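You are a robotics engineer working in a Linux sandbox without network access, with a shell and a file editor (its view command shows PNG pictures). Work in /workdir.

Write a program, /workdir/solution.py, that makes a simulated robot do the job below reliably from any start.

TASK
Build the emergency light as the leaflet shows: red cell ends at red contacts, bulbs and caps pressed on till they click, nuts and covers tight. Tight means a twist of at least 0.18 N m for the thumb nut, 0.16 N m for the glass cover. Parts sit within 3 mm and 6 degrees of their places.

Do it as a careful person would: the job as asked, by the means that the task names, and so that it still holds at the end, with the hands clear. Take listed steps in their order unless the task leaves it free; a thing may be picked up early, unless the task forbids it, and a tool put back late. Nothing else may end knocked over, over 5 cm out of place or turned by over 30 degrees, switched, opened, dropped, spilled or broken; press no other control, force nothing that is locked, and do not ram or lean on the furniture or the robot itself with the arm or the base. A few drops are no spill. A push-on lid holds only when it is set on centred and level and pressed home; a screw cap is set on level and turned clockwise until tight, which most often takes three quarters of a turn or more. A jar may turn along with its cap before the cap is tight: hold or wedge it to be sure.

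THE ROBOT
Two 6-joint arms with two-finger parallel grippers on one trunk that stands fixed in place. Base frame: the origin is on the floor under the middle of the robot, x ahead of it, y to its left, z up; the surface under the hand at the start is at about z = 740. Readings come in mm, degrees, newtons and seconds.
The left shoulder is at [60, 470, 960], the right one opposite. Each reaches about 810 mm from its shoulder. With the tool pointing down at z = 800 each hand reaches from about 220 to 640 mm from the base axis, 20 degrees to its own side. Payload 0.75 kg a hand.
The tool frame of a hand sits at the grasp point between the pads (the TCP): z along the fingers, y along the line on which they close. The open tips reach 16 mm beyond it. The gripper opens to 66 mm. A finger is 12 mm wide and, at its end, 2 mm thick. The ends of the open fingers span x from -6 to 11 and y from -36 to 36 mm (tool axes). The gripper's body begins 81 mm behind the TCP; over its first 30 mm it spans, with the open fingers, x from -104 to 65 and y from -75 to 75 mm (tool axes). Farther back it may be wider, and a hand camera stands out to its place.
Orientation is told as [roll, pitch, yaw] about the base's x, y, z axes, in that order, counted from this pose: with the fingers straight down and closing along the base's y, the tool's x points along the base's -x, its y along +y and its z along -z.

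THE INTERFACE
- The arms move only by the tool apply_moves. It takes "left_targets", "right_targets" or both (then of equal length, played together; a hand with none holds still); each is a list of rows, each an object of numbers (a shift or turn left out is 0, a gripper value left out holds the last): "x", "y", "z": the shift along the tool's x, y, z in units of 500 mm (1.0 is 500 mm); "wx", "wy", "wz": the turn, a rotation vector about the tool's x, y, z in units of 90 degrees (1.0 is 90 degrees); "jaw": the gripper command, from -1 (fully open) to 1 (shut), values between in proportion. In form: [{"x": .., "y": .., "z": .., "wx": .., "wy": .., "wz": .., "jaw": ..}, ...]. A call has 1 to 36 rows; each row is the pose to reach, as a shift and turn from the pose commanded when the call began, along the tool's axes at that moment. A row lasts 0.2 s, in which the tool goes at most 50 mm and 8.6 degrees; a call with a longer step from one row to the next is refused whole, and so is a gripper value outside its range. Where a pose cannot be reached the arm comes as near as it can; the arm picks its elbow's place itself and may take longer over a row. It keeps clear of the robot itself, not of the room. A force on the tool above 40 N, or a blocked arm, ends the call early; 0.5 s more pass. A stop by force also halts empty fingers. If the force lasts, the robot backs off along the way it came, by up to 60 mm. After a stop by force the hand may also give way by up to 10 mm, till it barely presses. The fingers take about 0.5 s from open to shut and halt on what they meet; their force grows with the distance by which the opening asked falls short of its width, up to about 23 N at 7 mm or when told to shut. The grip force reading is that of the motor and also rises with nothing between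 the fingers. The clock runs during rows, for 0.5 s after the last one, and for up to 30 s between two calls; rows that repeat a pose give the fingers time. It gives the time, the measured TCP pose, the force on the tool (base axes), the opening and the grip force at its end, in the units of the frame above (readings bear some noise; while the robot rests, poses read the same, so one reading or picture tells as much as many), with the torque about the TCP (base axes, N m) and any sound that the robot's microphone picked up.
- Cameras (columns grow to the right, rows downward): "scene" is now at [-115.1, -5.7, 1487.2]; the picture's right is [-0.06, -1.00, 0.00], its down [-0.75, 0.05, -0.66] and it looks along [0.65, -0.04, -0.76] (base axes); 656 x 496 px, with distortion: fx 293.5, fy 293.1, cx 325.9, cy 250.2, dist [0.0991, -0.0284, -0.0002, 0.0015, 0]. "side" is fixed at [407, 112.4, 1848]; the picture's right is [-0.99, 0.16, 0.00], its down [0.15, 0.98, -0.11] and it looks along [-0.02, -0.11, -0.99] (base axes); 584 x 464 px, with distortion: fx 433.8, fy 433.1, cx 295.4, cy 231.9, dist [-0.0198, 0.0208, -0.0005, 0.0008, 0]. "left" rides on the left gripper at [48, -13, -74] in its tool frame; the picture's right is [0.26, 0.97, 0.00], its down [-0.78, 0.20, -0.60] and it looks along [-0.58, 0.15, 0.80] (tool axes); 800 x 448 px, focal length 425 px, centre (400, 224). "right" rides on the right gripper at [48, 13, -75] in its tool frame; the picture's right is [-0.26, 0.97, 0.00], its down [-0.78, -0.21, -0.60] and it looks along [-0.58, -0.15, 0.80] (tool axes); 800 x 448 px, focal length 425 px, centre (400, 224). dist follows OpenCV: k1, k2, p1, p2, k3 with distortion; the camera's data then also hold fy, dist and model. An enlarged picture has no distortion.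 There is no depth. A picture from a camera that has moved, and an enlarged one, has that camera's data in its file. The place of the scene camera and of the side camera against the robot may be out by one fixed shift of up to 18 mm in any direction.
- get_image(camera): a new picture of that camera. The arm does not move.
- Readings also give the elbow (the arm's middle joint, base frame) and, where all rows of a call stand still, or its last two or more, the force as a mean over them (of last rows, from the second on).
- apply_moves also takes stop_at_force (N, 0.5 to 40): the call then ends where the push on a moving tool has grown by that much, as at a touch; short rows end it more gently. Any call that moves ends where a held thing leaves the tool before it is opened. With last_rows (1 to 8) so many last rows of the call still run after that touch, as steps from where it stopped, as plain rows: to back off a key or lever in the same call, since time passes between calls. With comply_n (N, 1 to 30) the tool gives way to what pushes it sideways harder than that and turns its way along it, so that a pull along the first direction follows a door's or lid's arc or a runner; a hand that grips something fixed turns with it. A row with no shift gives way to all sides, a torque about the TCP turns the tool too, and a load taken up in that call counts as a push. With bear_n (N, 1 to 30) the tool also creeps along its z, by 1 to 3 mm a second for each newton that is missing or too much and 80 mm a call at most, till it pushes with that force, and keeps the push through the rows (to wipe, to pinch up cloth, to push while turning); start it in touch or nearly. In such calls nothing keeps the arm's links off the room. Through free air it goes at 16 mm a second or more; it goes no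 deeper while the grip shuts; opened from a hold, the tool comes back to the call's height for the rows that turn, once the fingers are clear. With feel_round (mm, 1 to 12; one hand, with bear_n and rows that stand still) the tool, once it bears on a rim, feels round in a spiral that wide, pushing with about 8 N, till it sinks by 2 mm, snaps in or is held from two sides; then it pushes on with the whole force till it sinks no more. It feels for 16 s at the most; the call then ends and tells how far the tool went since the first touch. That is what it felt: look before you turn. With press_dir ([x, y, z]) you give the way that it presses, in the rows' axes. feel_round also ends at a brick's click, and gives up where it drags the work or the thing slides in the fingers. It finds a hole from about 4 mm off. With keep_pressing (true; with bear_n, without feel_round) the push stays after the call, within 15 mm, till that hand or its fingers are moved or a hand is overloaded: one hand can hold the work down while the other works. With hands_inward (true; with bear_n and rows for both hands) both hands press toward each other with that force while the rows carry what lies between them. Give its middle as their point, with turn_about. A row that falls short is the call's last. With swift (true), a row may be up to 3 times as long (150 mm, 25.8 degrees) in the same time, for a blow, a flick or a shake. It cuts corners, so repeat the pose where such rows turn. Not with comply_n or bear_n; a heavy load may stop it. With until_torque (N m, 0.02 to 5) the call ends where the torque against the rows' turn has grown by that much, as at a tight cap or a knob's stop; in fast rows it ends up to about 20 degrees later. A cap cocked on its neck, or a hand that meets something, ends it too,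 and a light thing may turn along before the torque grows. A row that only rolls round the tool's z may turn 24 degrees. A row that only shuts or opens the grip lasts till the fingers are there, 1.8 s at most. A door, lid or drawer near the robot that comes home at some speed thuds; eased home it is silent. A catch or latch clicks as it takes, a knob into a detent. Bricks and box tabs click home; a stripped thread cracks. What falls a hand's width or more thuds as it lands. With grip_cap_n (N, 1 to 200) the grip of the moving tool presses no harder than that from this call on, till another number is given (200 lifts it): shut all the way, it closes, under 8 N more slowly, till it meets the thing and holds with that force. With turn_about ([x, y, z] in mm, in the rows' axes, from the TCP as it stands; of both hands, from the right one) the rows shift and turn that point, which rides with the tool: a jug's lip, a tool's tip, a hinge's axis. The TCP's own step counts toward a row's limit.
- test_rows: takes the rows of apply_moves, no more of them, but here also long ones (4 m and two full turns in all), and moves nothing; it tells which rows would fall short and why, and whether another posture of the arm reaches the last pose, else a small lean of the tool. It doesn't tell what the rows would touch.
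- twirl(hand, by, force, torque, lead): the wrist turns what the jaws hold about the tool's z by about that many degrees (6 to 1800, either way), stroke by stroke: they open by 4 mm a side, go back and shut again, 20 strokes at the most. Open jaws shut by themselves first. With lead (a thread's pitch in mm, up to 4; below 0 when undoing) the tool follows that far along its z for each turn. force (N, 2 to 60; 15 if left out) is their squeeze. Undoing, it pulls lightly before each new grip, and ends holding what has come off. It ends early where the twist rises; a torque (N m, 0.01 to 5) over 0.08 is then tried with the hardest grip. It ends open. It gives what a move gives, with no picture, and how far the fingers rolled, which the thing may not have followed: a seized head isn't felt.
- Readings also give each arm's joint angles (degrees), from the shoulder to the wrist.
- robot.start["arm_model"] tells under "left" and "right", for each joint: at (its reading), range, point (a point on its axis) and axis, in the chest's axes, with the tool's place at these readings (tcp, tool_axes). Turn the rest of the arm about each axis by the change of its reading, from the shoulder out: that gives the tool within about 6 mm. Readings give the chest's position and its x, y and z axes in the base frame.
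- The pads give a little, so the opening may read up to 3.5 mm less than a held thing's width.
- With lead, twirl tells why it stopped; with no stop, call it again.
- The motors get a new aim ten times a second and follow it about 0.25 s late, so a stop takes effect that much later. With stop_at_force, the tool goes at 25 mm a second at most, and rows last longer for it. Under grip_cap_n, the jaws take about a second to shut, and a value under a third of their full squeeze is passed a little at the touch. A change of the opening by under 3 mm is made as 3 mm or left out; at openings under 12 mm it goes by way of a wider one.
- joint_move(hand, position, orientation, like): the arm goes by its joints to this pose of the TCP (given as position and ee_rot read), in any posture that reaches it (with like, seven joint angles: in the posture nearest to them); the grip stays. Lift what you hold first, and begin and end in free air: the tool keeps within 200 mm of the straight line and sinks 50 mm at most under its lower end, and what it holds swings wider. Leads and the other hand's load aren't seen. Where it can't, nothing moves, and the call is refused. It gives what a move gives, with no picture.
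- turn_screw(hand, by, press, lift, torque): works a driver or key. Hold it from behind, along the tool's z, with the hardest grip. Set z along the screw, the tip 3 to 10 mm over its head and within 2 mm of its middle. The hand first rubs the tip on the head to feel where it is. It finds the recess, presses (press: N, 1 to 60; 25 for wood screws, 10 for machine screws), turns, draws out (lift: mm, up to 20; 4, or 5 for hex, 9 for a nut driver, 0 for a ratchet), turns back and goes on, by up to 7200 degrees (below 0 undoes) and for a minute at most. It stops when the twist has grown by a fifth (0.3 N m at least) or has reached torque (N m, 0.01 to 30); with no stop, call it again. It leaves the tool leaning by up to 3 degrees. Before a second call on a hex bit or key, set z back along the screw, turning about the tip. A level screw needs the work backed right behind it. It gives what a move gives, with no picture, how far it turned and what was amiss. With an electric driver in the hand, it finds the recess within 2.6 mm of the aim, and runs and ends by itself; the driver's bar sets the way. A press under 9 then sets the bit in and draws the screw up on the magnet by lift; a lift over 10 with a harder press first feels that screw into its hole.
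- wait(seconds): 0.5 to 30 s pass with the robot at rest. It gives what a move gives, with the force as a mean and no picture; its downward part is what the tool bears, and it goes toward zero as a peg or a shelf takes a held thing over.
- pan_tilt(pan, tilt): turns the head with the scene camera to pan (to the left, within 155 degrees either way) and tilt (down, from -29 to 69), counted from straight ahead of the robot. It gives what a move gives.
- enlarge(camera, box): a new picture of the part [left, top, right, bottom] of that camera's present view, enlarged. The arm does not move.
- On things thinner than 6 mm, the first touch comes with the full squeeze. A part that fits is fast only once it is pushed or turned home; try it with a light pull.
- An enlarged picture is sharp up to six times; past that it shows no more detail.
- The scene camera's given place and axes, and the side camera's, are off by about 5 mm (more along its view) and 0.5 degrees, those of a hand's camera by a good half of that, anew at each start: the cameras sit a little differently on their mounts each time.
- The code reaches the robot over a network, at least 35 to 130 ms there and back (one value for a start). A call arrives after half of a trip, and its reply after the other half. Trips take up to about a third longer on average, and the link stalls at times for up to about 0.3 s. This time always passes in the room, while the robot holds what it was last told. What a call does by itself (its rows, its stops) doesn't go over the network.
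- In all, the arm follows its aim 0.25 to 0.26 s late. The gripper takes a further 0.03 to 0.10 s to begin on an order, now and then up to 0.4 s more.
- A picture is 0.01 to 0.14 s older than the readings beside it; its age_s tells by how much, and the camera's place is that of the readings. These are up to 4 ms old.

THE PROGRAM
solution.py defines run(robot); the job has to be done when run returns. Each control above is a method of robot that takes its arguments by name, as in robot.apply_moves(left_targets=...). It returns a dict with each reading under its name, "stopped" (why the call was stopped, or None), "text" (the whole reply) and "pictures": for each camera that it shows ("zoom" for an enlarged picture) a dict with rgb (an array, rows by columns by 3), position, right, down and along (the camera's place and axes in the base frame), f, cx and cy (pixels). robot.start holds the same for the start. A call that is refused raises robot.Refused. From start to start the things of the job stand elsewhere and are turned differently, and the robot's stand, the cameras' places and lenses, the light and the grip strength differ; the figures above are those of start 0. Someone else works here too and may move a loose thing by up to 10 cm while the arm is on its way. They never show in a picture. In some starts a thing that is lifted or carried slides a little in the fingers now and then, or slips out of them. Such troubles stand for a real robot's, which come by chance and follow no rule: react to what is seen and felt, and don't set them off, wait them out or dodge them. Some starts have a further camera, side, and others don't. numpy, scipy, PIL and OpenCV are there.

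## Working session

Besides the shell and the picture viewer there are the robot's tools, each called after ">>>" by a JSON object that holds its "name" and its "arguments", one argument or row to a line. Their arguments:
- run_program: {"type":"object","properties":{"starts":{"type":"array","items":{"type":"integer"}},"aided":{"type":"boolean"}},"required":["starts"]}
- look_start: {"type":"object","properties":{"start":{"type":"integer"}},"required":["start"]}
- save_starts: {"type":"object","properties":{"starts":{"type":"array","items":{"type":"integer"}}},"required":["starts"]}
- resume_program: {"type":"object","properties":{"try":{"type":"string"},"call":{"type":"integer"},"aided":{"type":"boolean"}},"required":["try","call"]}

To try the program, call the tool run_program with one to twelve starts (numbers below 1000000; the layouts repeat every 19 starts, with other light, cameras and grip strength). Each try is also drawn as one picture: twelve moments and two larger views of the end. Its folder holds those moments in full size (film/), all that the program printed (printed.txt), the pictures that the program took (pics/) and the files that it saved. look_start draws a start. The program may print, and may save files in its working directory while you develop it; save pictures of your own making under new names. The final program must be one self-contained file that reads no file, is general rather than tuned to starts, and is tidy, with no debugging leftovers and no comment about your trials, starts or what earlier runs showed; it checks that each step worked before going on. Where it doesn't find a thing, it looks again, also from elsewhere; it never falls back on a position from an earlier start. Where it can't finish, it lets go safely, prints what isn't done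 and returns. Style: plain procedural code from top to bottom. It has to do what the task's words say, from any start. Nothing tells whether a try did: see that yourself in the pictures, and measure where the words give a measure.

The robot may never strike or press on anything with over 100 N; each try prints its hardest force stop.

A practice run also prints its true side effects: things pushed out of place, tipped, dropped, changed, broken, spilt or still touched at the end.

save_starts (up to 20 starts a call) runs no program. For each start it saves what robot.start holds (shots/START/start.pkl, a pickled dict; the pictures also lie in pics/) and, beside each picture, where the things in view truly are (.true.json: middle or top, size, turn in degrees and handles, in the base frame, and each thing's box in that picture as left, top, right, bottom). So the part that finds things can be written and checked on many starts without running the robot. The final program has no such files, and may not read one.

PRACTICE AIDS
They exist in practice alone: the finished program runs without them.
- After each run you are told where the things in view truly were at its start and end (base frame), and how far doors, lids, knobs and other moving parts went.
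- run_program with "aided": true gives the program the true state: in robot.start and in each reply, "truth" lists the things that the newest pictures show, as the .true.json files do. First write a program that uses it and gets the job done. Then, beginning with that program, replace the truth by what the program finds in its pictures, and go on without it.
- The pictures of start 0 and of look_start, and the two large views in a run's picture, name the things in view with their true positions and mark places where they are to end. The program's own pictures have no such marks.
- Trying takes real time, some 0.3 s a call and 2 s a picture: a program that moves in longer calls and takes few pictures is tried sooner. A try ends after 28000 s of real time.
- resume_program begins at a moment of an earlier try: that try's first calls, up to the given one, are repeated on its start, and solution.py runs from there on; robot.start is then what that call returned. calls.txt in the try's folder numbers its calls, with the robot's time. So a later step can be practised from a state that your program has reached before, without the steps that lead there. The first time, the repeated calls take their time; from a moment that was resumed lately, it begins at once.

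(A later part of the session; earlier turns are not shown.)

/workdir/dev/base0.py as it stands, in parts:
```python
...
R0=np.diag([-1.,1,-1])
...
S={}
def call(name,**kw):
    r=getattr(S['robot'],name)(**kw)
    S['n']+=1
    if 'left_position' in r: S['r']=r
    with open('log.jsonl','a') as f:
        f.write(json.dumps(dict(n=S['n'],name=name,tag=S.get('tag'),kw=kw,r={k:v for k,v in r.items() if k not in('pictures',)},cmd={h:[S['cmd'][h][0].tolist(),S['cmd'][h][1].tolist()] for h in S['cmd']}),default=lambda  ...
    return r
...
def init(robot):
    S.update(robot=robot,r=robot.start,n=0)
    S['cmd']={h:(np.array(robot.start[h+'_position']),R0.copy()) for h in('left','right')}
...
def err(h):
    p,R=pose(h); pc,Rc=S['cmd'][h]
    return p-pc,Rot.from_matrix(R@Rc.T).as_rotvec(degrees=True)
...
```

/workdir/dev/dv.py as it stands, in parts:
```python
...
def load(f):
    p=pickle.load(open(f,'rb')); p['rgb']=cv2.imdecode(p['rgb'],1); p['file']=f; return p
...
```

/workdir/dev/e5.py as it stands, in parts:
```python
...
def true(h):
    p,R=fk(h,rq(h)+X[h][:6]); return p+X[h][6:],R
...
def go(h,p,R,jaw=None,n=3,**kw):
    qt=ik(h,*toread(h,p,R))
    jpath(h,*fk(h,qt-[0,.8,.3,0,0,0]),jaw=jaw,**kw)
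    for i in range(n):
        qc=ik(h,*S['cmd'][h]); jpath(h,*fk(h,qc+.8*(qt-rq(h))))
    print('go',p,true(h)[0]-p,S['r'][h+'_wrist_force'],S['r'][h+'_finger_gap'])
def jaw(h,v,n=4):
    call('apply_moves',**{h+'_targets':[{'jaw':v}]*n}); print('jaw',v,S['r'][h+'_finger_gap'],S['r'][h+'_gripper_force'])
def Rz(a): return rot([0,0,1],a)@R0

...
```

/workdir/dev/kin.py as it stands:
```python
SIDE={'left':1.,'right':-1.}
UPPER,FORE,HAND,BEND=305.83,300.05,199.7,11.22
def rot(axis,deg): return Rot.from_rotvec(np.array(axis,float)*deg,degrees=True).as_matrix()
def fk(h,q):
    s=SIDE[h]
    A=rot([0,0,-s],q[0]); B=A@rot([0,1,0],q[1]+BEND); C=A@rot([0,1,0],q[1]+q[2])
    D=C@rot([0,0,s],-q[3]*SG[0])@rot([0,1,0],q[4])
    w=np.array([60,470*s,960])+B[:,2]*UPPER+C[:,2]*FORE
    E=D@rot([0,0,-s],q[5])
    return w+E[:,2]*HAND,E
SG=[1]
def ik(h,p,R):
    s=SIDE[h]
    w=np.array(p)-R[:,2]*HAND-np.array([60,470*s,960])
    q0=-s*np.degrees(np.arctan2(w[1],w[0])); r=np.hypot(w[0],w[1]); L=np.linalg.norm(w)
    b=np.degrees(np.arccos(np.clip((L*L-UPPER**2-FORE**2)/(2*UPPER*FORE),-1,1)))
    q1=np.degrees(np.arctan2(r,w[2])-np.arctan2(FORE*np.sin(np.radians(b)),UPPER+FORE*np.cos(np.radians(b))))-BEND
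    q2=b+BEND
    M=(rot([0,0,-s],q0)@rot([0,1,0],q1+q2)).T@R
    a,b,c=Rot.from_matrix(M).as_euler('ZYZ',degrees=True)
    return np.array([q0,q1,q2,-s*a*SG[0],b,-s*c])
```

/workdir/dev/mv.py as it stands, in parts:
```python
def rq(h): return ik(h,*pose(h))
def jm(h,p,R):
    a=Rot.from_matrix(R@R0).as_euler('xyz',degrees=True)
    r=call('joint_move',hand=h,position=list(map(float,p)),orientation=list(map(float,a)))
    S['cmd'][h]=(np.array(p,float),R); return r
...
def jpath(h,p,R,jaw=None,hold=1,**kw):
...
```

```bash
cd /workdir && cat dev/vis.py dev/models0.py dev/dv.py dev/all0.py
```

```text
# Materials, with their usual colours on a face that looks up and on one that looks sideways.
TABLE, ORANGE, FLOOR, BLACK, RED, GREEN, BLUE, STEEL, BRASS, WHITE, YELLOW, GLASS, MIRROR, HIDDEN = range(14)
COLOURS = np.array([
    [(75, 130, 175), (60, 105, 145)], [(225, 165, 55), (150, 98, 30)], [(175, 175, 172), (120, 120, 118)],
    [(42, 42, 42), (24, 24, 26)], [(205, 48, 42), (150, 32, 28)], [(50, 160, 65), (35, 115, 45)],
    [(48, 72, 175), (22, 38, 105)], [(200, 200, 205), (120, 115, 110)], [(225, 185, 70), (105, 95, 30)],
    [(215, 215, 210), (150, 152, 152)], [(215, 195, 50), (150, 135, 35)], [(75, 88, 85), (60, 70, 68)],
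    [(215, 215, 220), (55, 85, 115)], [(30, 30, 30), (30, 30, 30)]], np.float32)


def box(material, x, y, z0, z1, half_x, half_y):
    return (0, x, y, z0, z1, half_x, half_y, material)


def tube(material, x, y, z0, z1, outer, inner=0.0):
    return (1, x, y, z0, z1, outer, inner, material)


def frame(R=np.eye(3), p=(0, 0, 0)):
    T = np.eye(4)
    T[:3, :3], T[:3, 3] = R, p
    return T


def inverse(T):
    return frame(T[:3, :3].T, -T[:3, :3].T @ T[:3, 3])


def carry(T, points):
    return np.asarray(points, float) @ T[:3, :3].T + T[:3, 3]


def features(rgb):
    """Brightness and two hues, such that exposure shifts only the first."""
    c = np.log(np.asarray(rgb, np.float32) + 14)
    return np.stack([c.mean(-1) * 0.8, c[..., 0] - c[..., 1], c[..., 1] - c[..., 2]], -1)


TINTS = features(COLOURS)


def project(view, points):
    local = carry(inverse(view['T']), points)
    return local[..., :2] / np.maximum(local[..., 2:], 1.0) * view['f'] + view['c']


def rays(view, pixels):
    flat = (np.asarray(pixels, float) - view['c']) / view['f']
    return np.concatenate([flat, np.ones(flat.shape[:-1] + (1,))], -1) @ view['T'][:3, :3].T


def cast(view, things, pixels):
    """What the given pixels show of things = [(solids, pose)]: depth, material, side face or not, thing."""
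    D0 = rays(view, pixels)
    depth = np.full(len(D0), np.inf)
    material, side, owner = np.full(len(D0), TABLE), np.zeros(len(D0), int), np.full(len(D0), -1)
    for number, (solids, T) in enumerate(things):
        eye, D = carry(inverse(T), view['T'][:3, 3]), D0 @ T[:3, :3] + 1e-12
        flat = D[:, 0] ** 2 + D[:, 1] ** 2
        for is_round, x, y, z0, z1, a, b, stuff in solids:
            ox, oy = eye[0] - x, eye[1] - y
            ta, tb = (z0 - eye[2]) / D[:, 2], (z1 - eye[2]) / D[:, 2]
            cap_in, cap_out = np.minimum(ta, tb), np.maximum(ta, tb)
            if is_round:
                mid = -(ox * D[:, 0] + oy * D[:, 1]) / flat
                miss = ox * ox + oy * oy - mid * mid * flat
                half = np.sqrt(np.maximum(a * a - miss, 0) / flat)
                wall_in, wall_out = mid - half, mid + half
            else:
                cx, cy = -ox / D[:, 0], -oy / D[:, 1]
                hx, hy = a / np.abs(D[:, 0]), b / np.abs(D[:, 1])
                wall_in, wall_out = np.maximum(cx - hx, cy - hy), np.minimum(cx + hx, cy + hy)
            t, out = np.maximum(cap_in, wall_in), np.minimum(cap_out, wall_out)
            if is_round and b > 0:
                half = np.sqrt(np.maximum(b * b - miss, 0) / flat)
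                t = np.where(np.abs(t - mid) < half, mid + half, t)
            hit = (t < out) & (t > 0) & (t < depth)
            depth[hit], material[hit], owner[hit] = t[hit], int(stuff), number
            side[hit] = t[hit] > cap_in[hit]
    for hull in view['blind']:
        edge = np.roll(hull, -1, 0) - hull
        offset = pixels[:, None, :] - hull
        inside = (edge[:, 0] * offset[..., 1] - edge[:, 1] * offset[..., 0] > -view['margin'] * np.linalg.norm(edge, axis=1)).all(1)
        material[inside] = HIDDEN
    height, width = view['tint'].shape[:2]
    material[(pixels < 2).any(1) | (pixels[:, 0] > width - 3) | (pixels[:, 1] > height - 3)] = HIDDEN
    return depth, material, side, owner


def outline(solids, eye, step):
    """Points on the edges and round silhouettes of the solids, with their tangents."""
    points, tangents, recipe = [], [], []
    def line(a, b, k):
        a, b = np.array(a, float), np.array(b, float)
        n = int(np.linalg.norm(b - a) / step + 0.6)
        if n:
            points.append(a + np.outer((np.arange(n) + 0.5) / n, b - a))
            tangents.append(np.tile((b - a) / np.linalg.norm(b - a), (n, 1)))
            recipe.append(np.full(n, k))
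    for k, (is_round, x, y, z0, z1, a, b, _) in enumerate(solids):
        levels = (z0, z1) if z1 - z0 > 0.3 else (z1,)
        if is_round:
            for radius in (a, b) if b > 0 else (a,):
                n = max(10, int(6.3 * radius / step))
                c, s = np.cos(np.arange(n) * 2 * np.pi / n), np.sin(np.arange(n) * 2 * np.pi / n)
                for z in levels:
                    points.append(np.c_[x + radius * c, y + radius * s, np.full(n, z)])
                    tangents.append(np.c_[-s, c, np.zeros(n)])
                    recipe.append(np.full(n, k))
            away = np.hypot(eye[0] - x, eye[1] - y)
            for sign in (-1, 1) if away > a else ():
                angle = np.arctan2(eye[1] - y, eye[0] - x) + sign * np.arccos(a / away)
                px, py = x + a * np.cos(angle), y + a * np.sin(angle)
                line((px, py, z0), (px, py, z1), k)
        else:
            corners = [(x - a, y - b), (x + a, y - b), (x + a, y + b), (x - a, y + b)]
            for first, second in zip(corners, corners[1:] + corners[:1]):
                line(first + (z0,), first + (z1,), k)
                for z in levels:
                    line(first + (z,), second + (z,), k)
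    return np.concatenate(points), np.concatenate(tangents), np.concatenate(recipe)


def visible_edges(view, solids, T, others, spacing=6.0):
    """The edge points of a thing that the view shows, their normals in the picture and the colours on their two sides."""
    eye = carry(inverse(T), view['T'][:3, 3])
    points, tangents, recipe = outline(solids, eye, spacing * np.linalg.norm(eye) / view['f'])
    pixels = project(view, carry(T, points))
    keep = ((pixels > 0) & (pixels < view['tint'].shape[1::-1])).all(1)
    points, tangents, pixels, recipe = points[keep], tangents[keep], pixels[keep], recipe[keep]
    along = project(view, carry(T, points + 0.1 * tangents)) - pixels
    normals = along[:, ::-1] * (1, -1) / (np.linalg.norm(along, axis=1)[:, None] + 1e-9)
    probes = np.concatenate([pixels + d * normals for d in (-0.15, 0.15, -2.0, 2.0)])
    depth, material, side, _ = (a.reshape(4, -1) for a in cast(view, [(solids, T)] + list(others), probes))
    own = carry(inverse(view['T']), carry(T, points))[:, 2]
    keep = (np.abs(depth[:2] - own).min(0) < 1.0) & (depth[:2].min(0) > own - 1.0) & (material != HIDDEN).all(0)
    keep &= (material[0] != material[1]) & (material[:2] == material[2:]).all(0)
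    keep &= np.linalg.norm(along, axis=1) > 0.03 * view['f'] / own
    return points[keep], normals[keep], TINTS[material[2], side[2]][keep], TINTS[material[3], side[3]][keep], recipe[keep]


def sample(image, pixels):
    return cv2.remap(image, pixels.astype(np.float32), None, cv2.INTER_LINEAR, borderMode=cv2.BORDER_REPLICATE)


def edge_strength(before, after, tint_a, tint_b):
    """From 0 to 1: how much the colours on two sides of a place look like the edge between two tints."""
    wanted, step = tint_b - tint_a, after - before
    size = np.linalg.norm(wanted, axis=-1) + 0.05
    rise = (step * wanted).sum(-1) / size
    cosine = rise / (np.linalg.norm(step, axis=-1) + 0.03)
    stray = (((before - tint_a) * (0.5, 1, 1)) ** 2 + ((after - tint_b) * (0.5, 1, 1)) ** 2).sum(-1)
    return np.tanh(np.maximum(rise, 0) / size * 1.6) * cosine ** 2 * np.exp(-stray * 0.9), rise


def find_edges(view, pixels, normals, tint_a, tint_b, reach):
    """Looks across each expected edge for the real one; gives its offset in pixels and its strength."""
    offsets = np.arange(-reach - 3, reach + 3.1, 0.5)
    strip = sample(view['tint'], pixels[:, None] + normals[:, None] * offsets[:, None])
    strength, _ = edge_strength(strip[:, :-8], strip[:, 8:], tint_a[:, None], tint_b[:, None])
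    slope = ((strip[:, 6:-2] - strip[:, 2:-6]) * (tint_b - tint_a)[:, None]).sum(-1)
    offsets = offsets[4:-4]
    peak = (slope[:, 1:-1] >= slope[:, :-2]) & (slope[:, 1:-1] > slope[:, 2:])
    score = peak * strength[:, 1:-1] * np.exp(-0.5 * (offsets[1:-1] / (1.3 * reach)) ** 2)
    row, best = np.arange(len(pixels)), score.argmax(1) + 1
    low, top, high = slope[row, best - 1], slope[row, best], slope[row, best + 1]
    shift = np.clip(0.5 * (high - low) / np.maximum(2 * top - low - high, 1e-6), -0.5, 0.5)
    return offsets[best] + 0.5 * shift, strength[row, best] * peak[row, best - 1]


def nudged(T, change):
    """A pose shifted (mm) and turned (degrees) along and about the base's axes."""
    return frame(Rot.from_rotvec(change[3:], degrees=True).as_matrix() @ T[:3, :3], T[:3, 3] + change[:3])


def shift_search(view, solids, T, others, reach):
    """Slides the expected edges over the picture, up to reach pixels, and gives the pose where they match best."""
    points, normals, tint_a, tint_b, _ = visible_edges(view, solids, T, others, 5.0)
    if len(points) < 8:
        return T
    pick = np.linspace(0, len(points) - 1, min(len(points), 260)).astype(int)
    pixels, normals = project(view, carry(T, points[pick])), normals[pick]
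    stride = max(2.0, reach / 18)
    line = np.arange(-reach, reach + 0.1, stride)
    shifts = np.stack(np.meshgrid(line, line), -1).reshape(-1, 1, 2)
    soft = cv2.GaussianBlur(view['tint'], (0, 0), stride / 3)
    gap = normals * (1.5 + 0.6 * stride)
    score = edge_strength(sample(soft, pixels - gap + shifts), sample(soft, pixels + gap + shifts), tint_a[pick], tint_b[pick])[0].mean(1)
    middle = pixels.mean(0)
    old, new = rays(view, [middle, middle + shifts[score.argmax(), 0]])
    swing = frame(Rot.align_vectors([new], [old])[0].as_matrix())
    return frame(p=view['T'][:3, 3]) @ swing @ frame(p=-view['T'][:3, 3]) @ T


def fit(views, solids, T, others=(), spread=(20, 20, 20, 5, 5, 5), reaches=(12, 6, 3), prior=None):
    """Moves a thing's pose till its edges lie on those in the views; gives the pose and the share of edges found."""
    prior, spread, quality = T if prior is None else prior, np.array(spread, float), 0.0
    for reach in reaches:
        found = []
        for view in views:
            points, normals, tint_a, tint_b, _ = visible_edges(view, solids, T, others)
            if len(points):
                pixels = project(view, carry(T, points))
                offset, strength = find_edges(view, pixels, normals, tint_a, tint_b, reach)
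                found.append((view, points, normals, (pixels * normals).sum(1) + offset, strength))
        if sum(len(f[1]) for f in found) < 12:
            return T, 0.0
        strength = np.concatenate([f[4] for f in found])
        def misfit(pose):
            return np.concatenate([(project(v, carry(pose, p)) * n).sum(1) - at for v, p, n, at, _ in found])
        for scale in np.geomspace(reach * 0.6, max(0.7, reach * 0.15), 6):
            miss = misfit(T)
            J = np.stack([(misfit(nudged(T, 0.01 * e)) - miss) / 0.01 for e in np.eye(6)], 1)
            weight = strength / (1 + (miss / scale) ** 2) ** 2 / (3 * scale) ** 2
            gone = np.r_[T[:3, 3] - prior[:3, 3], Rot.from_matrix(T[:3, :3] @ prior[:3, :3].T).as_rotvec(degrees=True)]
            T = nudged(T, -np.linalg.solve(J.T * weight @ J + np.diag(spread ** -2), J.T * weight @ miss + gone / spread ** 2))
        quality = float(np.mean((np.abs(misfit(T)) < 1.5) & (strength > 0.15)))
    return T, quality
HP=dict(L=115,W=60,H=44,t=3,fl=4,earx=130,earr=12,ear1=41,ear0=29,studr=3,stud1=60,c0=-88,cp=34,cy=35.5,ca=8,cb=2,ch=12,gx=11,gy=22,ga=1,gb=3,gh=8,
 px=47,py=0,pa=10,pb=36,sx=85,sy=26,sa=12,sb=15,tx=85,ty=-23,ta=12,tb=19,pt=2,ph=5)
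def housing(P):
    globals().update({'_'+k:v for k,v in P.items()})
    s=[box(FLOOR,0,0,0.5,_fl,_L-_t,_W-_t)]
    for g in(-1,1):
        s+=[box(ORANGE,0,g*(_W-_t/2),0,_H,_L,_t/2),box(ORANGE,g*(_L-_t/2),0,0,_H,_t/2,_W),
            box(ORANGE,g*(_L+_earx)/2,0,_ear0,_ear1,(_earx-_L)/2,_earr),tube(ORANGE,g*_earx,0,_ear0,_ear1,_earr),tube(STEEL,g*_earx,0,_ear1,_stud1,_studr)]
        for i in range(4):
            x=_c0+_cp*i
            s+=[box(RED if (g>0)==(i%2==0) else BLACK,x,g*_cy,_fl,_fl+_ch,_ca,_cb)]+[box(BLACK,x+e*_gx,g*_gy,_fl,_fl+_gh,_ga,_gb) for e in(-1,1)]
        for x,y,a,b in((_px,_py,_pa,_pb),(_sx,_sy,_sa,_sb),(_tx,_ty,_ta,_tb)):
            s+=[box(BLACK,x+g*(a+_pt/2),y,_fl,_fl+_ph,_pt/2,b+_pt),box(BLACK,x,y+g*(b+_pt/2),_fl,_fl+_ph,a+_pt,_pt/2)]
    return np.array(s)
PP=dict(L=115,W=60,T=3,earx=130,earr=12,hole=4,rx=62,ry=0,ro=24,ri=22,rh=15,pr=6,pz=13,ba=11,bb=28,by=0,bh=18,dy=16,dr=10,kr=3.5,kh=26,lx=0,ly=-42,la=15,lb=6)
def plate(P):
    globals().update({'_'+k:v for k,v in P.items()})
    s=[box(ORANGE,0,0,0,_T,_L,_W),box(ORANGE,0,_by,_T,_bh,_ba,_bb),box(RED,_lx,_ly,_T,_T+.1,_la,_lb)]
    for g in(-1,1):
        s+=[box(ORANGE,g*(_L+_earx-_hole)/2,0,0,_T,(_earx-_hole-_L)/2,_earr),tube(ORANGE,g*_earx,0,0,_T,_earr,_hole),
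            tube(ORANGE,g*_rx,_ry,_T,_rh-.1,_ro,_ri),tube(STEEL,g*_rx,_ry,_rh-.1,_rh,_ro,_ri),tube(WHITE,g*_rx,_ry,_T,_pz,_pr),
            tube(GREEN if g>0 else RED,0,_by+g*_dy,_bh,_bh+.1,_dr),tube(STEEL,0,_by+g*_dy,_bh,_kh,_kr)]
        s+=[box(ORANGE,g*(_earx-_hole/2),e*(_earr+_hole)/2,0,_T,_hole/2,(_earr-_hole)/2) for e in(-1,1)]
    return np.array(s)
import pickle,glob,cv2,numpy as np,os
from PIL import Image
def load(f):
    p=pickle.load(open(f,'rb')); p['rgb']=cv2.imdecode(p['rgb'],1); p['file']=f; return p
def loadrun(d): return [load(f) for f in sorted(glob.glob(d+'/p*.pkl'))]
def sheet(ims,out,cols=3,scale=1.,labels=None):
    ims=[cv2.resize(np.ascontiguousarray(i),None,fx=scale,fy=scale,interpolation=cv2.INTER_AREA if scale<=1 else cv2.INTER_CUBIC) for i in ims]
    w=max(i.shape[1] for i in ims);h=max(i.shape[0] for i in ims); rows=-(-len(ims)//cols)
    M=np.zeros((h*rows,w*cols,3),np.uint8)
    for k,i in enumerate(ims):
        y,x=k//cols*h,k%cols*w; M[y:y+i.shape[0],x:x+i.shape[1]]=i
        cv2.putText(M,str(labels[k] if labels else k),(x+3,y+14),0,.5,(255,255,0),1,cv2.LINE_AA)
    Image.fromarray(M).save(out)
def mkview(p):
    T=frame(np.c_[p['right'],p['down'],p['along']],p['position'])
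    T[:3,:3]=Rot.from_matrix(T[:3,:3]).as_matrix()
    return dict(T=T,f=p['f'],c=np.array([p['cx'],p['cy']])-.5,tint=features(p['rgb']),rgb=p['rgb'],blind=[],margin=4)
def overlay(v,things,others=(),s=1,im=None):
    if im is None: im=cv2.resize(v['rgb'],None,fx=s,fy=s,interpolation=cv2.INTER_CUBIC)
    for k,(solids,T) in enumerate(things):
        pts,n,a,b,*_=visible_edges(v,solids,T,list(others)+things[:k]+things[k+1:],4.0)
        if not len(pts): continue
        u=project(v,carry(T,pts)); o,st=find_edges(v,u,n,a,b,3)
        for q,oo,ss in zip(u,o,st):
            cv2.circle(im,tuple(int(x) for x in ((q+.5)*s-.5)*16),14,(0,255,0) if abs(oo)<1.5 and ss>.15 else (255,0,255),-1,cv2.LINE_AA,4)
    for h in v['blind']: cv2.polylines(im,[(h*s).astype(np.int32)],True,(255,255,0))
    return im
def bundle(views,poses,groups,fn,P,free,reaches,prior=None,spread=(30,30,30,10,10,10)):
    """views[i] uses poses[groups[i]]"""
    P=dict(P); poses=dict(poses); P0=dict(P); keys=sorted(set(groups)); n=len(free); poses0=dict(poses)
    for reach in reaches:
        m=fn(P); data=[]
        for v,g in zip(views,groups):
            T=poses[g]; pts,nr,a,b,rc=visible_edges(v,m,T,v.get('others',[]))
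            if len(pts)<5: continue
            u=project(v,carry(T,pts)); o,st=find_edges(v,u,nr,a,b,reach)
            s=m[rc]; d=pts[:,:2]-s[:,1:3]; r=np.linalg.norm(d,axis=1); inner=(s[:,0]==1)&(abs(r-s[:,6])<abs(r-s[:,5]))
            uv=np.where(s[:,:1]==1,d/r[:,None],d/np.maximum(s[:,5:7],1e-6)); w=(pts[:,2]-s[:,3])/(s[:,4]-s[:,3])
            data.append((v,g,rc,uv,w,inner,nr,(u*nr).sum(1)+o,st))
        def res(d,m,T):
            v,g,rc,uv,w,inner,nr,at,st=d; s=m[rc]
            rad=np.where(s[:,:1]==1,np.where(inner,s[:,6],s[:,5])[:,None],s[:,5:7])
            pts=np.c_[s[:,1:3]+uv*rad,s[:,3]+w*(s[:,4]-s[:,3])]
            return (project(v,carry(T,pts))*nr).sum(1)-at
        for sc in np.geomspace(reach*.7,max(.6,reach*.2),3):
            m=fn(P); ms=[fn(dict(P,**{k:P[k]+.01})) for k in free]
            N=n+6*len(keys); H=np.diag(np.r_[np.full(n,.05),np.tile(np.array(spread,float)**-2,len(keys))]); gr=np.zeros(N); allr=[]
            for d in data:
                T=poses[d[1]]; r=res(d,m,T); allr.append(r[d[8]>.15])
                J=np.stack([res(d,mm,T) for mm in ms]+[res(d,m,nudged(T,.01*e)) for e in np.eye(6)],1); J=(J-r[:,None])/.01
                w=d[8]/(1+(r/sc)**2)**2/sc**2; ix=np.r_[np.arange(n),n+6*keys.index(d[1])+np.arange(6)]
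                H[np.ix_(ix,ix)]+=J.T*w@J; gr[ix]+=J.T*w@r
            x=-np.linalg.solve(H,gr)
            for k,dx in zip(free,x): P[k]+=dx
            for j,g in enumerate(keys): poses[g]=nudged(poses[g],x[n+6*j:n+6*j+6])
        print(reach,'mad %.3f'%np.median(abs(np.concatenate(allr))),end='; ')
    sd=np.sqrt(np.diag(np.linalg.inv(H)))
    print('\n'+', '.join(f'{k}={P[k]:.2f}'+('?' if s>.15 else '') for k,s in zip(free,sd)))
    return P,poses
for _f in ('base0','kin','vis','models0','dv'): exec(open(f'/workdir/dev/{_f}.py').read())
```

```bash
cd /workdir && cat dev/e5.py; cat mont.py
```

```text
X={'left':np.array([-0.22,0.07,-0.45,0.64,-0.25,-2.78,-3,-.2,-1.6]),'right':np.array([0.67,0.27,0.14,-2.48,1.98,2.51,7.2,2.6,-1.8])}
def true(h):
    p,R=fk(h,rq(h)+X[h][:6]); return p+X[h][6:],R
def toread(h,p,R): return fk(h,ik(h,np.array(p)-X[h][6:],R)-X[h][:6])
def go(h,p,R,jaw=None,n=3,**kw):
    qt=ik(h,*toread(h,p,R))
    jpath(h,*fk(h,qt-[0,.8,.3,0,0,0]),jaw=jaw,**kw)
    for i in range(n):
        qc=ik(h,*S['cmd'][h]); jpath(h,*fk(h,qc+.8*(qt-rq(h))))
    print('go',p,true(h)[0]-p,S['r'][h+'_wrist_force'],S['r'][h+'_finger_gap'])
def jaw(h,v,n=4):
    call('apply_moves',**{h+'_targets':[{'jaw':v}]*n}); print('jaw',v,S['r'][h+'_finger_gap'],S['r'][h+'_gripper_force'])
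def Rz(a): return rot([0,0,1],a)@R0

def run(robot):
    init(robot)
    jm('left',[330,620,850],R0); jm('right',[330,-300,900],R0)
    h='right'; S['tag']='drag'
    go(h,[416,-128,850],Rz(90),jaw=-.3); go(h,[416,-128,783],Rz(90)); pic(h); jaw(h,1); call('wait',seconds=1); print(S['r'][h+'_wrist_force'])
    for x,y,z in ((416,-128,800),(416,-128,810),(416,-128,820),(416,-128,800),(440,-128,800),(470,-128,800),(500,-128,800),(510,-148,800),(510,-168,800),(510,-168,790)):
        go(h,[x,y,z],Rz(90),n=0); print(err(h)); pic('scene',[250,150,420,280])
    jaw(h,-.3); go(h,true(h)[0]+[0,0,70],Rz(90),n=0); pic(h)
import sys
from PIL import Image, ImageDraw
import os
def mont(files,out,cols=2,scale=1.0,crop=None):
    ims=[Image.open(f).convert('RGB') for f in files]
    if crop: ims=[i.crop(crop) for i in ims]
    ims=[i.resize((int(i.width*scale),int(i.height*scale)),Image.LANCZOS) for i in ims]
    w=max(i.width for i in ims);h=max(i.height for i in ims)
    rows=(len(ims)+cols-1)//cols
    M=Image.new('RGB',(w*cols,h*rows))
    d=ImageDraw.Draw(M)
    for k,i in enumerate(ims):
        M.paste(i,((k%cols)*w,(k//cols)*h))
        d.text(((k%cols)*w+2,(k//cols)*h+2),os.path.basename(files[k]),fill=(255,255,0))
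    M.save(out)
if __name__=='__main__':
    mont(sys.argv[4:],sys.argv[1],int(sys.argv[2]),float(sys.argv[3]))
```

View /workdir/start0/pics/000_scene.png

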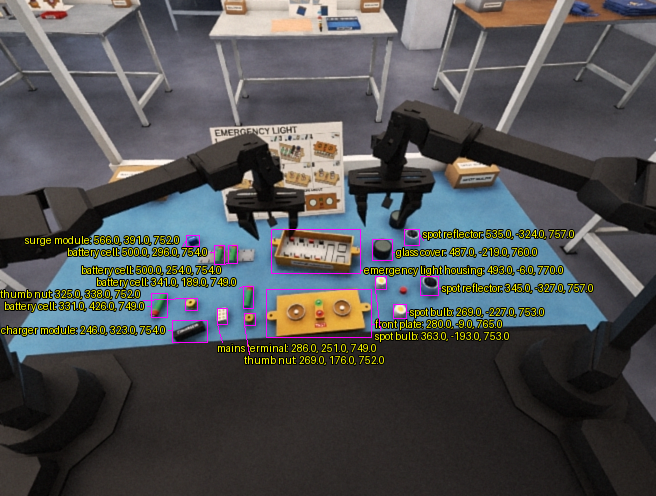

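View /workdir/start0/pics/000_side.png

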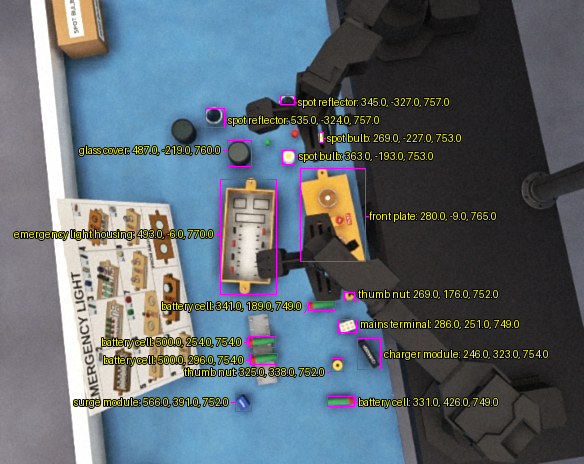

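```bash
cd /workdir && ls shots/5 shots/5/pics; cat shots/5/pics/*scene.true.json | head -c 3500; echo; ls runs/009_start5 runs/009_start5/*/ | head -60; cat runs/009_start5/printed.txt | tail -30
```

```text
shots/5:
pics
start.pkl

shots/5/pics:
000_left.json
000_left.png
000_left.true.json
000_right.json
000_right.png
000_right.true.json
000_scene.json
000_scene.png
000_scene.true.json
000_side.json
000_side.png
000_side.true.json
{"time_s": 0.0, "things": [{"name": "emergency light housing", "centre": [416.0, 4.0, 770.0], "size": [284.0, 120.0, 60.0], "yaw": -90.0, "tilt": 0, "foot_top_z": [740.0, 800.0], "box": [251, 190, 350, 236]}, {"name": "battery cell", "centre": [576.0, 342.0, 749.0], "size": [65.0, 18.0, 18.0], "yaw": 63.0, "tilt": 0, "foot_top_z": [740.0, 758.0], "box": [181, 177, 202, 189]}, {"name": "battery cell", "centre": [463.0, 289.0, 754.0], "size": [65.0, 18.0, 18.0], "yaw": 9.0, "tilt": 0, "foot_top_z": [745.0, 763.0], "box": [200, 199, 209, 219]}, {"name": "battery cell", "centre": [470.0, 248.0, 754.0], "size": [65.0, 18.0, 18.0], "yaw": 9.0, "tilt": 0, "foot_top_z": [745.0, 763.0], "box": [216, 197, 224, 216]}, {"name": "battery cell", "centre": [539.0, 232.0, 749.0], "size": [65.0, 18.0, 18.0], "yaw": -73.0, "tilt": 0, "foot_top_z": [740.0, 758.0], "box": [215, 184, 238, 196]}, {"name": "charger module", "centre": [324.0, 207.0, 754.0], "size": [18.0, 70.0, 28.0], "yaw": 161.0, "tilt": 0, "foot_top_z": [740.0, 768.0], "box": [216, 239, 245, 254]}, {"name": "mains terminal", "centre": [386.0, 259.0, 749.0], "size": [22.0, 36.0, 19.0], "yaw": -8.0, "tilt": 0, "foot_top_z": [740.0, 759.0], "box": [205, 225, 221, 235]}, {"name": "surge module", "centre": [249.0, 299.0, 752.0], "size": [22.0, 28.0, 24.0], "yaw": -29.0, "tilt": 0, "foot_top_z": [740.0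, 764.0], "box": [183, 267, 201, 281]}, {"name": "front plate", "centre": [234.0, -50.0, 765.0], "size": [284.0, 120.0, 26.0], "yaw": -97.0, "tilt": 0, "foot_top_z": [752.0, 778.0], "box": [273, 246, 378, 276]}, {"name": "spot reflector", "centre": [265.0, -336.0, 757.0], "size": [41.0, 41.0, 34.0], "yaw": 53.0, "tilt": 0, "foot_top_z": [740.0, 774.0], "box": [418, 239, 437, 257]}, {"name": "spot reflector", "centre": [493.0, -322.0, 757.0], "size": [41.0, 41.0, 34.0], "yaw": -40.0, "tilt": 0, "foot_top_z": [740.0, 774.0], "box": [396, 178, 411, 195]}, {"name": "thumb nut", "centre": [324.0, 276.0, 752.0], "size": [26.0, 26.0, 24.0], "yaw": -89.0, "tilt": 0, "foot_top_z": [740.0, 764.0], "box": [198, 242, 209, 254]}, {"name": "spot bulb", "centre": [357.0, -222.0, 753.0], "size": [30.0, 30.0, 26.0], "yaw": 70.0, "tilt": 0, "foot_top_z": [740.0, 766.0], "box": [374, 219, 385, 232]}, {"name": "glass cover", "centre": [569.0, -231.0, 760.0], "size": [57.0, 57.0, 40.0], "yaw": -31.0, "tilt": 0, "foot_top_z": [740.0, 780.0], "box": [361, 160, 380, 182]}, {"name": "thumb nut", "centre": [344.0, 355.0, 752.0], "size": [26.0, 26.0, 24.0], "yaw": -160.0, "tilt": 0, "foot_top_z": [740.0, 764.0], "box": [168, 239, 181, 250]}, {"name": "spot bulb", "centre": [338.0, -297.0, 753.0], "size": [30.0, 30.0, 26.0], "yaw": 144.0, "tilt": 0, "foot_top_z": [740.0, 766.0], "box": [400, 222, 413, 236]}]}
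runs/009_start5:
calls.txt
film
film.png
log.jsonl
p0001.pkl
p0002.pkl
p0003.pkl
p0004.pkl
p0005.pkl
p0006.pkl
p0007.pkl
p0008.pkl
p0009.pkl
p0010.pkl
p0011.pkl
p0012.pkl
pics
printed.txt
solution.py

runs/009_start5/film/:
00_0s.png
01_7s.png
02_7s.png
03_12s.png
04_12s.png
05_18s.png
06_18s.png
07_24s.png
08_24s.png
09_30s.png
10_30s.png
11_33s.png

runs/009_start5/pics/:
000_left.json
000_left.png
000_right.json
000_right.png
000_scene.json
000_scene.png
000_side.json
000_side.png
013_right.json
013_right.png
018_zoom.json
018_zoom.png
020_zoom.json
020_zoom.png
022_zoom.json
022_zoom.png
024_zoom.json
024_zoom.png
027_zoom.json
027_zoom.png
029_zoom.json
029_zoom.png
031_zoom.json
031_zoom.png
go [416, -128, 850] [-0.34 -0.19 -1.07] [-9.0, -9.3, 0.8] 43.0
go [416, -128, 783] [-1.2  -2.39 -1.81] [-9.2, -8.5, 1.9] 43.0
jaw 1 23.1 31.8
[-2.8, -3.4, 5.5]
go [416, -128, 800] [ -5.58  -1.63 -16.6 ] [6.3, 8.0, -15.3] 23.1
(array([ -8.39,  -4.25, -25.17]), array([-1.72,  1.94,  0.04]))
go [416, -128, 810] [ -6.83  -1.7  -17.27] [4.1, 4.9, -16.0] 23.1
(array([ -9.54,  -4.16, -25.9 ]), array([-1.95,  2.22,  0.  ]))
go [416, -128, 820] [ -7.9   -0.84 -17.  ] [4.3, 6.1, -16.1] 23.1
(array([-10.5 ,  -3.18, -25.63]), array([-1.87,  2.2 , -0.04]))
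go [416, -128, 800] [-1.58 -0.57  2.01] [-0.7, -1.0, 2.8] 23.0
(array([-4.49, -3.25, -6.37]), array([-0.92,  1.05,  0.8 ]))
go [440, -128, 800] [-0.54 -5.65 -3.11] [-13.9, -13.0, -1.0] 22.4
(array([ -3.42,  -8.22, -11.86]), array([-1.23,  1.24,  0.3 ]))
go [470, -128, 800] [ 0.54 -7.51 -4.12] [-13.7, -13.5, -1.4] 21.6
(array([ -2.34,  -9.91, -13.26]), array([-1.34,  1.34,  0.15]))
go [500, -128, 800] [-1.66 -5.11 -2.96] [-17.0, -12.7, -2.5] 20.9
(array([ -4.59,  -7.31, -12.48]), array([-1.35,  1.13,  0.25]))
go [510, -148, 800] [-11.19  13.82  -3.56] [2.2, 5.9, -1.8] 20.5
(array([-14.36,  11.92, -12.89]), array([-0.7 ,  1.5 ,  1.51]))
!! stopped in row 1 (right hand): the held thing left the tool; the commanded pose is now the measured one []
go [510, -168, 800] [-2.19 15.6  -9.32] [-3.8, -3.2, -1.5] 0.0
(array([ -5.49,  13.76, -18.53]), array([-1.2 ,  1.83,  0.21]))
go [510, -168, 790] [ 0.52 17.79 -1.57] [-12.1, -7.6, 2.9] 0.0
(array([ -2.93,  15.8 , -10.61]), array([-0.57,  1.05,  0.22]))
jaw -0.3 42.8 0.1
go [ 510.24 -150.34  857.47] [ -1.87  15.41 -20.16] [2.7, 0.9, -6.7] 42.8
```

```bash
cd /workdir && cat > dev/t1.py <<'E'
import json,glob,numpy as np
for s in range(19):
    th={}
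    for f in glob.glob(f'shots/{s}/pics/*.true.json'):
        for t in json.load(open(f))['things']: th[(t['name'],)+tuple(t['centre'])]=t
    H=[t for t in th.values() if 'housing' in t['name']][0]; P=[t for t in th.values() if 'plate' in t['name']][0]
    a=np.radians(H['yaw']); ex=np.array([np.cos(a),np.sin(a)]); c=np.array(H['centre'][:2])
    o=''
    for n,x in (('nut',-130),('c1',-86),('cov',-62),('c4',13),('mid',0),('cov',62),('mod',83),('nut',130)):
        p=c+ex*x; dl=np.linalg.norm(p-[60,470]); dr=np.linalg.norm(p-[60,-470]); o+=f' {n} {dl:3.0f}/{dr:3.0f}'
    print(f'{s:2d}',c,H['yaw'],P['centre'][:2],P['yaw'],o)
E
python dev/t1.py
cat > dev/e6.py <<'E'
def run(robot):
    init(robot)
    jm('left',[330,620,850],R0); jm('right',[330,-300,900],R0)
    h='right'; S['tag']='drag'
    go(h,[446,-109,850],Rz(0),jaw=-.0); go(h,[446,-109,772],Rz(0)); jaw(h,1)
    for x,y in ((446,-130),(446,-160),(446,-190),(446,-215)):
        go(h,[x,y,772],Rz(0),n=0); print(err(h))
    go(h,true(h)[0],Rz(0),n=0)
    jaw(h,0); go(h,true(h)[0]+[0,0,70],Rz(0),n=0)
E
sed -n 1,12p dev/e5.py > dev/h5.py; cat dev/base0.py dev/kin.py dev/mv.py dev/h5.py dev/e6.py > solution.py; tail -15 solution.py
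```

```text
 0 [493.  -6.] -102.0 [280.0, -9.0] -88.0  nut 577/749 c1 597/710 cov 609/689 c4 651/624 mid 643/635 cov 682/582 mod 695/565 nut 727/528
 1 [478.  46.] -89.0 [285.0, 72.0] -97.0  nut 509/768 c1 536/732 cov 552/713 c4 605/654 mid 595/664 cov 642/618 mod 658/603 nut 695/571
 2 [456.  18.] -95.0 [245.0, 28.0] -98.0  nut 520/740 c1 545/701 cov 560/681 c4 610/618 mid 601/628 cov 645/578 mod 661/562 nut 697/526
 3 [425. -50.] -90.0 [273.0, -37.0] -95.0  nut 534/660 c1 567/624 cov 586/605 c4 646/547 mid 635/556 cov 687/511 mod 705/497 nut 745/466
 4 [484.  87.] -88.0 [311.0, 109.0] -93.0  nut 490/805 c1 515/769 cov 530/749 c4 580/690 mid 571/700 cov 616/653 mod 632/638 nut 668/605
 5 [416.   4.] -90.0 [234.0, -50.0] -97.0  nut 490/701 c1 521/664 cov 538/643 c4 597/582 mid 586/593 cov 637/544 mod 654/529 nut 694/495
 6 [516. 120.] -89.0 [334.0, 134.0] -86.0  nut 504/851 c1 526/815 cov 538/795 c4 583/736 mid 575/746 cov 615/698 mod 630/683 nut 664/649
 7 [439. 115.] -80.0 [252.0, 98.0] -88.0  nut 423/797 c1 453/762 cov 471/744 c4 530/688 mid 519/697 cov 570/653 mod 588/639 nut 628/608
 8 [464. -24.] -94.0 [265.0, 0.0] -90.0  nut 551/709 c1 579/671 cov 595/652 c4 648/592 mid 638/602 cov 685/554 mod 701/539 nut 738/506
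 9 [514.  32.] -92.0 [340.0, 30.0] -99.0  nut 552/781 c1 577/745 cov 591/725 c4 640/667 mid 631/677 cov 674/631 mod 689/616 nut 724/583
10 [522.  56.] 92.0 [296.0, 14.0] -84.0  nut 717/612 c1 683/640 cov 665/656 c4 611/710 mid 620/700 cov 579/746 mod 566/763 nut 538/800
11 [464. -49.] -90.0 [288.0, -35.0] -83.0  nut 561/683 c1 592/648 cov 610/630 c4 668/574 mid 658/583 cov 708/540 mod 725/527 nut 764/498
12 [473. 102.] -90.0 [300.0, 73.0] -91.0  nut 477/814 c1 500/777 cov 514/757 c4 562/695 mid 553/706 cov 596/656 mod 612/640 nut 647/605
13 [464.  30.] -92.0 [284.0, 27.0] -93.0  nut 513/751 c1 539/713 cov 555/693 c4 607/632 mid 597/643 cov 643/594 mod 659/579 nut 696/545
14 [537. 112.] -93.0 [340.0, 124.0] -91.0  nut 535/861 c1 553/823 cov 564/803 c4 604/742 mid 596/752 cov 633/704 mod 646/687 nut 678/652
15 [510. 126.] -93.0 [352.0, 154.0] -93.0  nut 505/858 c1 523/819 cov 534/799 c4 574/736 mid 566/747 cov 604/696 mod 617/680 nut 649/643
16 [475. 100.] -90.0 [304.0, 91.0] -89.0  nut 479/814 c1 503/776 cov 517/756 c4 565/695 mid 556/705 cov 599/656 mod 614/640 nut 650/605
17 [456.  77.] -92.0 [298.0, 156.0] -90.0  nut 479/787 c1 503/748 cov 518/728 c4 567/665 mid 558/675 cov 602/625 mod 617/608 nut 653/572
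18 [416.  54.] -90.0 [244.0, 114.0] -87.0  nut 457/745 c1 485/706 cov 502/686 c4 557/623 mid 548/633 cov 596/583 mod 613/567 nut 652/531
    jpath(h,*fk(h,qt-[0,.8,.3,0,0,0]),jaw=jaw,**kw)
    for i in range(n):
        qc=ik(h,*S['cmd'][h]); jpath(h,*fk(h,qc+.8*(qt-rq(h))))
    print('go',p,true(h)[0]-p,S['r'][h+'_wrist_force'],S['r'][h+'_finger_gap'])
def jaw(h,v,n=4):
    call('apply_moves',**{h+'_targets':[{'jaw':v}]*n}); print('jaw',v,S['r'][h+'_finger_gap'],S['r'][h+'_gripper_force'])
def run(robot):
    init(robot)
    jm('left',[330,620,850],R0); jm('right',[330,-300,900],R0)
    h='right'; S['tag']='drag'
    go(h,[446,-109,850],Rz(0),jaw=-.0); go(h,[446,-109,772],Rz(0)); jaw(h,1)
    for x,y in ((446,-130),(446,-160),(446,-190),(446,-215)):
        go(h,[x,y,772],Rz(0),n=0); print(err(h))
    go(h,true(h)[0],Rz(0),n=0)
    jaw(h,0); go(h,true(h)[0]+[0,0,70],Rz(0),n=0)
```

>>> {"name": "run_program", "arguments": {
  "starts": [5]
}}

```text
start 5: the program crashed; ended at 4 s after 2 calls; force stops 0; side effects: none; picture: runs/010_start5/film.png
truly, at the start (base frame, mm): emergency light housing middle [416.0, 4.0, 770.0], turned -90.0 degrees; battery cell middle [576.0, 342.0, 749.0], turned 63.0 degrees; battery cell middle [463.0, 289.0, 754.0], turned 9.0 degrees; battery cell middle [470.0, 248.0, 754.0], turned 9.0 degrees; battery cell middle [539.0, 232.0, 749.0], turned -73.0 degrees; charger module middle [324.0, 207.0, 754.0], turned 161.0 degrees; mains terminal middle [386.0, 259.0, 749.0], turned -8.0 degrees; surge module middle [249.0, 299.0, 752.0], turned -29.0 degrees; front plate middle [234.0, -50.0, 765.0], turned -97.0 degrees; spot reflector middle [265.0, -336.0, 757.0], turned 53.0 degrees; spot reflector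 middle [493.0, -322.0, 757.0], turned -40.0 degrees; thumb nut middle [324.0, 276.0, 752.0], turned -89.0 degrees; spot bulb middle [357.0, -222.0, 753.0], turned 70.0 degrees; glass cover middle [569.0, -231.0, 760.0], turned -31.0 degrees; thumb nut middle [344.0, 355.0, 752.0], turned -160.0 degrees; spot bulb middle [338.0, -297.0, 753.0], turned 144.0 degrees
truly, at the end (base frame, mm): emergency light housing middle [416.0, 4.0, 770.0], turned -90.0 degrees; battery cell middle [576.0, 342.0, 749.0], turned 63.0 degrees; battery cell middle [463.0, 289.0, 754.0], turned 9.0 degrees; battery cell middle [470.0, 248.0, 754.0], turned 9.0 degrees; battery cell middle [539.0, 232.0, 749.0], turned -73.0 degrees; charger module middle [324.0, 207.0, 754.0], turned 161.0 degrees; mains terminal middle [386.0, 259.0, 749.0], turned -8.0 degrees; surge module middle [249.0, 299.0, 752.0], turned -29.0 degrees; front plate middle [234.0, -50.0, 765.0], turned -97.0 degrees; spot reflector middle [265.0, -336.0, 757.0], turned 53.0 degrees; spot reflector middle [493.0, -322.0, 757.0], turned -40.0 degrees; thumb nut middle [324.0, 276.0, 752.0], turned -89.0 degrees; spot bulb middle [357.0, -222.0, 753.0], turned 70.0 degrees; glass cover middle [569.0, -231.0, 760.0], turned -31.0 degrees; thumb nut middle [344.0, 355.0, 752.0], turned -160.0 degrees; spot bulb middle [338.0, -297.0, 753.0], turned 144.0 degrees
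Traceback (most recent call last):
  File "solution.py", line 105, in run
    go(h,[446,-109,850],Rz(0),jaw=-.0); go(h,[446,-109,772],Rz(0)); jaw(h,1)
                        ^^
NameError: name 'Rz' is not defined. Did you mean: 'R0'?
```

```bash
cd /workdir && sed -n 1,13p dev/e5.py > dev/h5.py; tail -1 dev/h5.py; cat dev/base0.py dev/kin.py dev/mv.py dev/h5.py dev/e6.py > solution.py
```

```text
def Rz(a): return rot([0,0,1],a)@R0
```

>>> {"name": "run_program", "arguments": {
  "starts": [5]
}}

```text
start 5: the program ran to its end; ended at 23 s after 18 calls; force stops 0; side effects: none; picture: runs/011_start5/film.png
truly, at the start (base frame, mm): emergency light housing middle [416.0, 4.0, 770.0], turned -90.0 degrees; battery cell middle [576.0, 342.0, 749.0], turned 63.0 degrees; battery cell middle [463.0, 289.0, 754.0], turned 9.0 degrees; battery cell middle [470.0, 248.0, 754.0], turned 9.0 degrees; battery cell middle [539.0, 232.0, 749.0], turned -73.0 degrees; charger module middle [324.0, 207.0, 754.0], turned 161.0 degrees; mains terminal middle [386.0, 259.0, 749.0], turned -8.0 degrees; surge module middle [249.0, 299.0, 752.0], turned -29.0 degrees; front plate middle [234.0, -50.0, 765.0], turned -97.0 degrees; spot reflector middle [265.0, -336.0, 757.0], turned 53.0 degrees; spot reflector middle [493.0, -322.0, 757.0], turned -40.0 degrees; thumb nut middle [324.0, 276.0, 752.0], turned -89.0 degrees; spot bulb middle [357.0, -222.0, 753.0], turned 70.0 degrees; glass cover middle [569.0, -231.0, 760.0], turned -31.0 degrees; thumb nut middle [344.0, 355.0, 752.0], turned -160.0 degrees; spot bulb middle [338.0, -297.0, 753.0], turned 144.0 degrees
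truly, at the end (base frame, mm): emergency light housing middle [404.0, -78.0, 770.0], turned -90.0 degrees; battery cell middle [576.0, 342.0, 749.0], turned 63.0 degrees; battery cell middle [463.0, 289.0, 754.0], turned 9.0 degrees; battery cell middle [470.0, 248.0, 754.0], turned 9.0 degrees; battery cell middle [539.0, 232.0, 749.0], turned -73.0 degrees; charger module middle [324.0, 207.0, 754.0], turned 161.0 degrees; mains terminal middle [386.0, 259.0, 749.0], turned -8.0 degrees; surge module middle [249.0, 299.0, 752.0], turned -29.0 degrees; front plate middle [234.0, -50.0, 765.0], turned -97.0 degrees; spot reflector middle [265.0, -336.0, 757.0], turned 53.0 degrees; spot reflector middle [493.0, -322.0, 757.0], turned -40.0 degrees; thumb nut middle [324.0, 276.0, 752.0], turned -89.0 degrees; spot bulb middle [357.0, -222.0, 753.0], turned 70.0 degrees; glass cover middle [569.0, -231.0, 760.0], turned -31.0 degrees; thumb nut middle [344.0, 355.0, 752.0], turned -160.0 degrees; spot bulb middle [338.0, -297.0, 753.0], turned 144.0 degrees
go [446, -109, 850] [0.88 0.68 0.61] [-7.4, -6.8, 1.3] 33.0
go [446, -109, 772] [-1.05 -0.98 -2.67] [-9.1, -7.5, 2.2] 33.0
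jaw 1 3.8 32.3
go [446, -130, 772] [-6.27 14.22 -2.68] [14.3, 19.8, -4.8] 3.9
(array([ -9.57,  11.47, -11.16]), array([ 0.05,  0.93, -0.27]))
go [446, -160, 772] [-13.65  21.06  -2.65] [11.5, 19.2, -6.9] 3.9
(array([-17.23,  18.56, -10.82]), array([ 0.18,  1.45, -0.85]))
go [446, -190, 772] [-15.93  22.25  -2.72] [10.5, 17.8, -4.9] 3.9
(array([-19.68,  19.94, -10.6 ]), array([ 0.32,  1.67, -0.44]))
go [446, -215, 772] [-14.24  22.86  -2.62] [10.0, 17.4, -6.2] 3.9
(array([-18.13,  20.69, -10.27]), array([0.33, 1.56, 0.53]))
go [ 431.76 -192.14  769.38] [-0.29  0.93 -0.  ] [0.7, 0.6, 0.0] 3.8
jaw 0 32.8 0.1
go [ 431.91 -192.11  839.5 ] [-3.92 -3.63 -9.27] [1.0, 1.1, -6.8] 32.8
```

```bash
cd /workdir && cat > dev/e7.py <<'E'
def run(robot):
    init(robot)
    jm('left',[330,620,850],R0); jm('right',[330,-300,900],R0)
    h='right'; out=[]
    def qmove(q,hold=0):
        jpath(h,*fk(h,q),hold=hold); out.append(np.r_[S['r']['time'],q,rq(h)])
    for p in ([440,-60,830],[330,-330,800]):
        q=ik(h,p,Rz(20)); qmove(q)
        for d,n in ((.15,12),(-.15,16),(.15,14)):
            for i in range(n): q=q+d; qmove(q)
        for w in (.5,1,2,4,8):
            call('wait',seconds=w); out.append(np.r_[S['r']['time'],q,rq(h)])
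        for d in (-1.5,-.3,-.3,.8,.3,.3,.05,.05,.05,-.7,-.1,-.1,-.1,-.1,3,-3,1,1,1):
            q=q+d; qmove(q,2)
    np.save('out.npy',out)
E
cat dev/base0.py dev/kin.py dev/mv.py dev/h5.py dev/e7.py > solution.py
```

```text
(no output)
```

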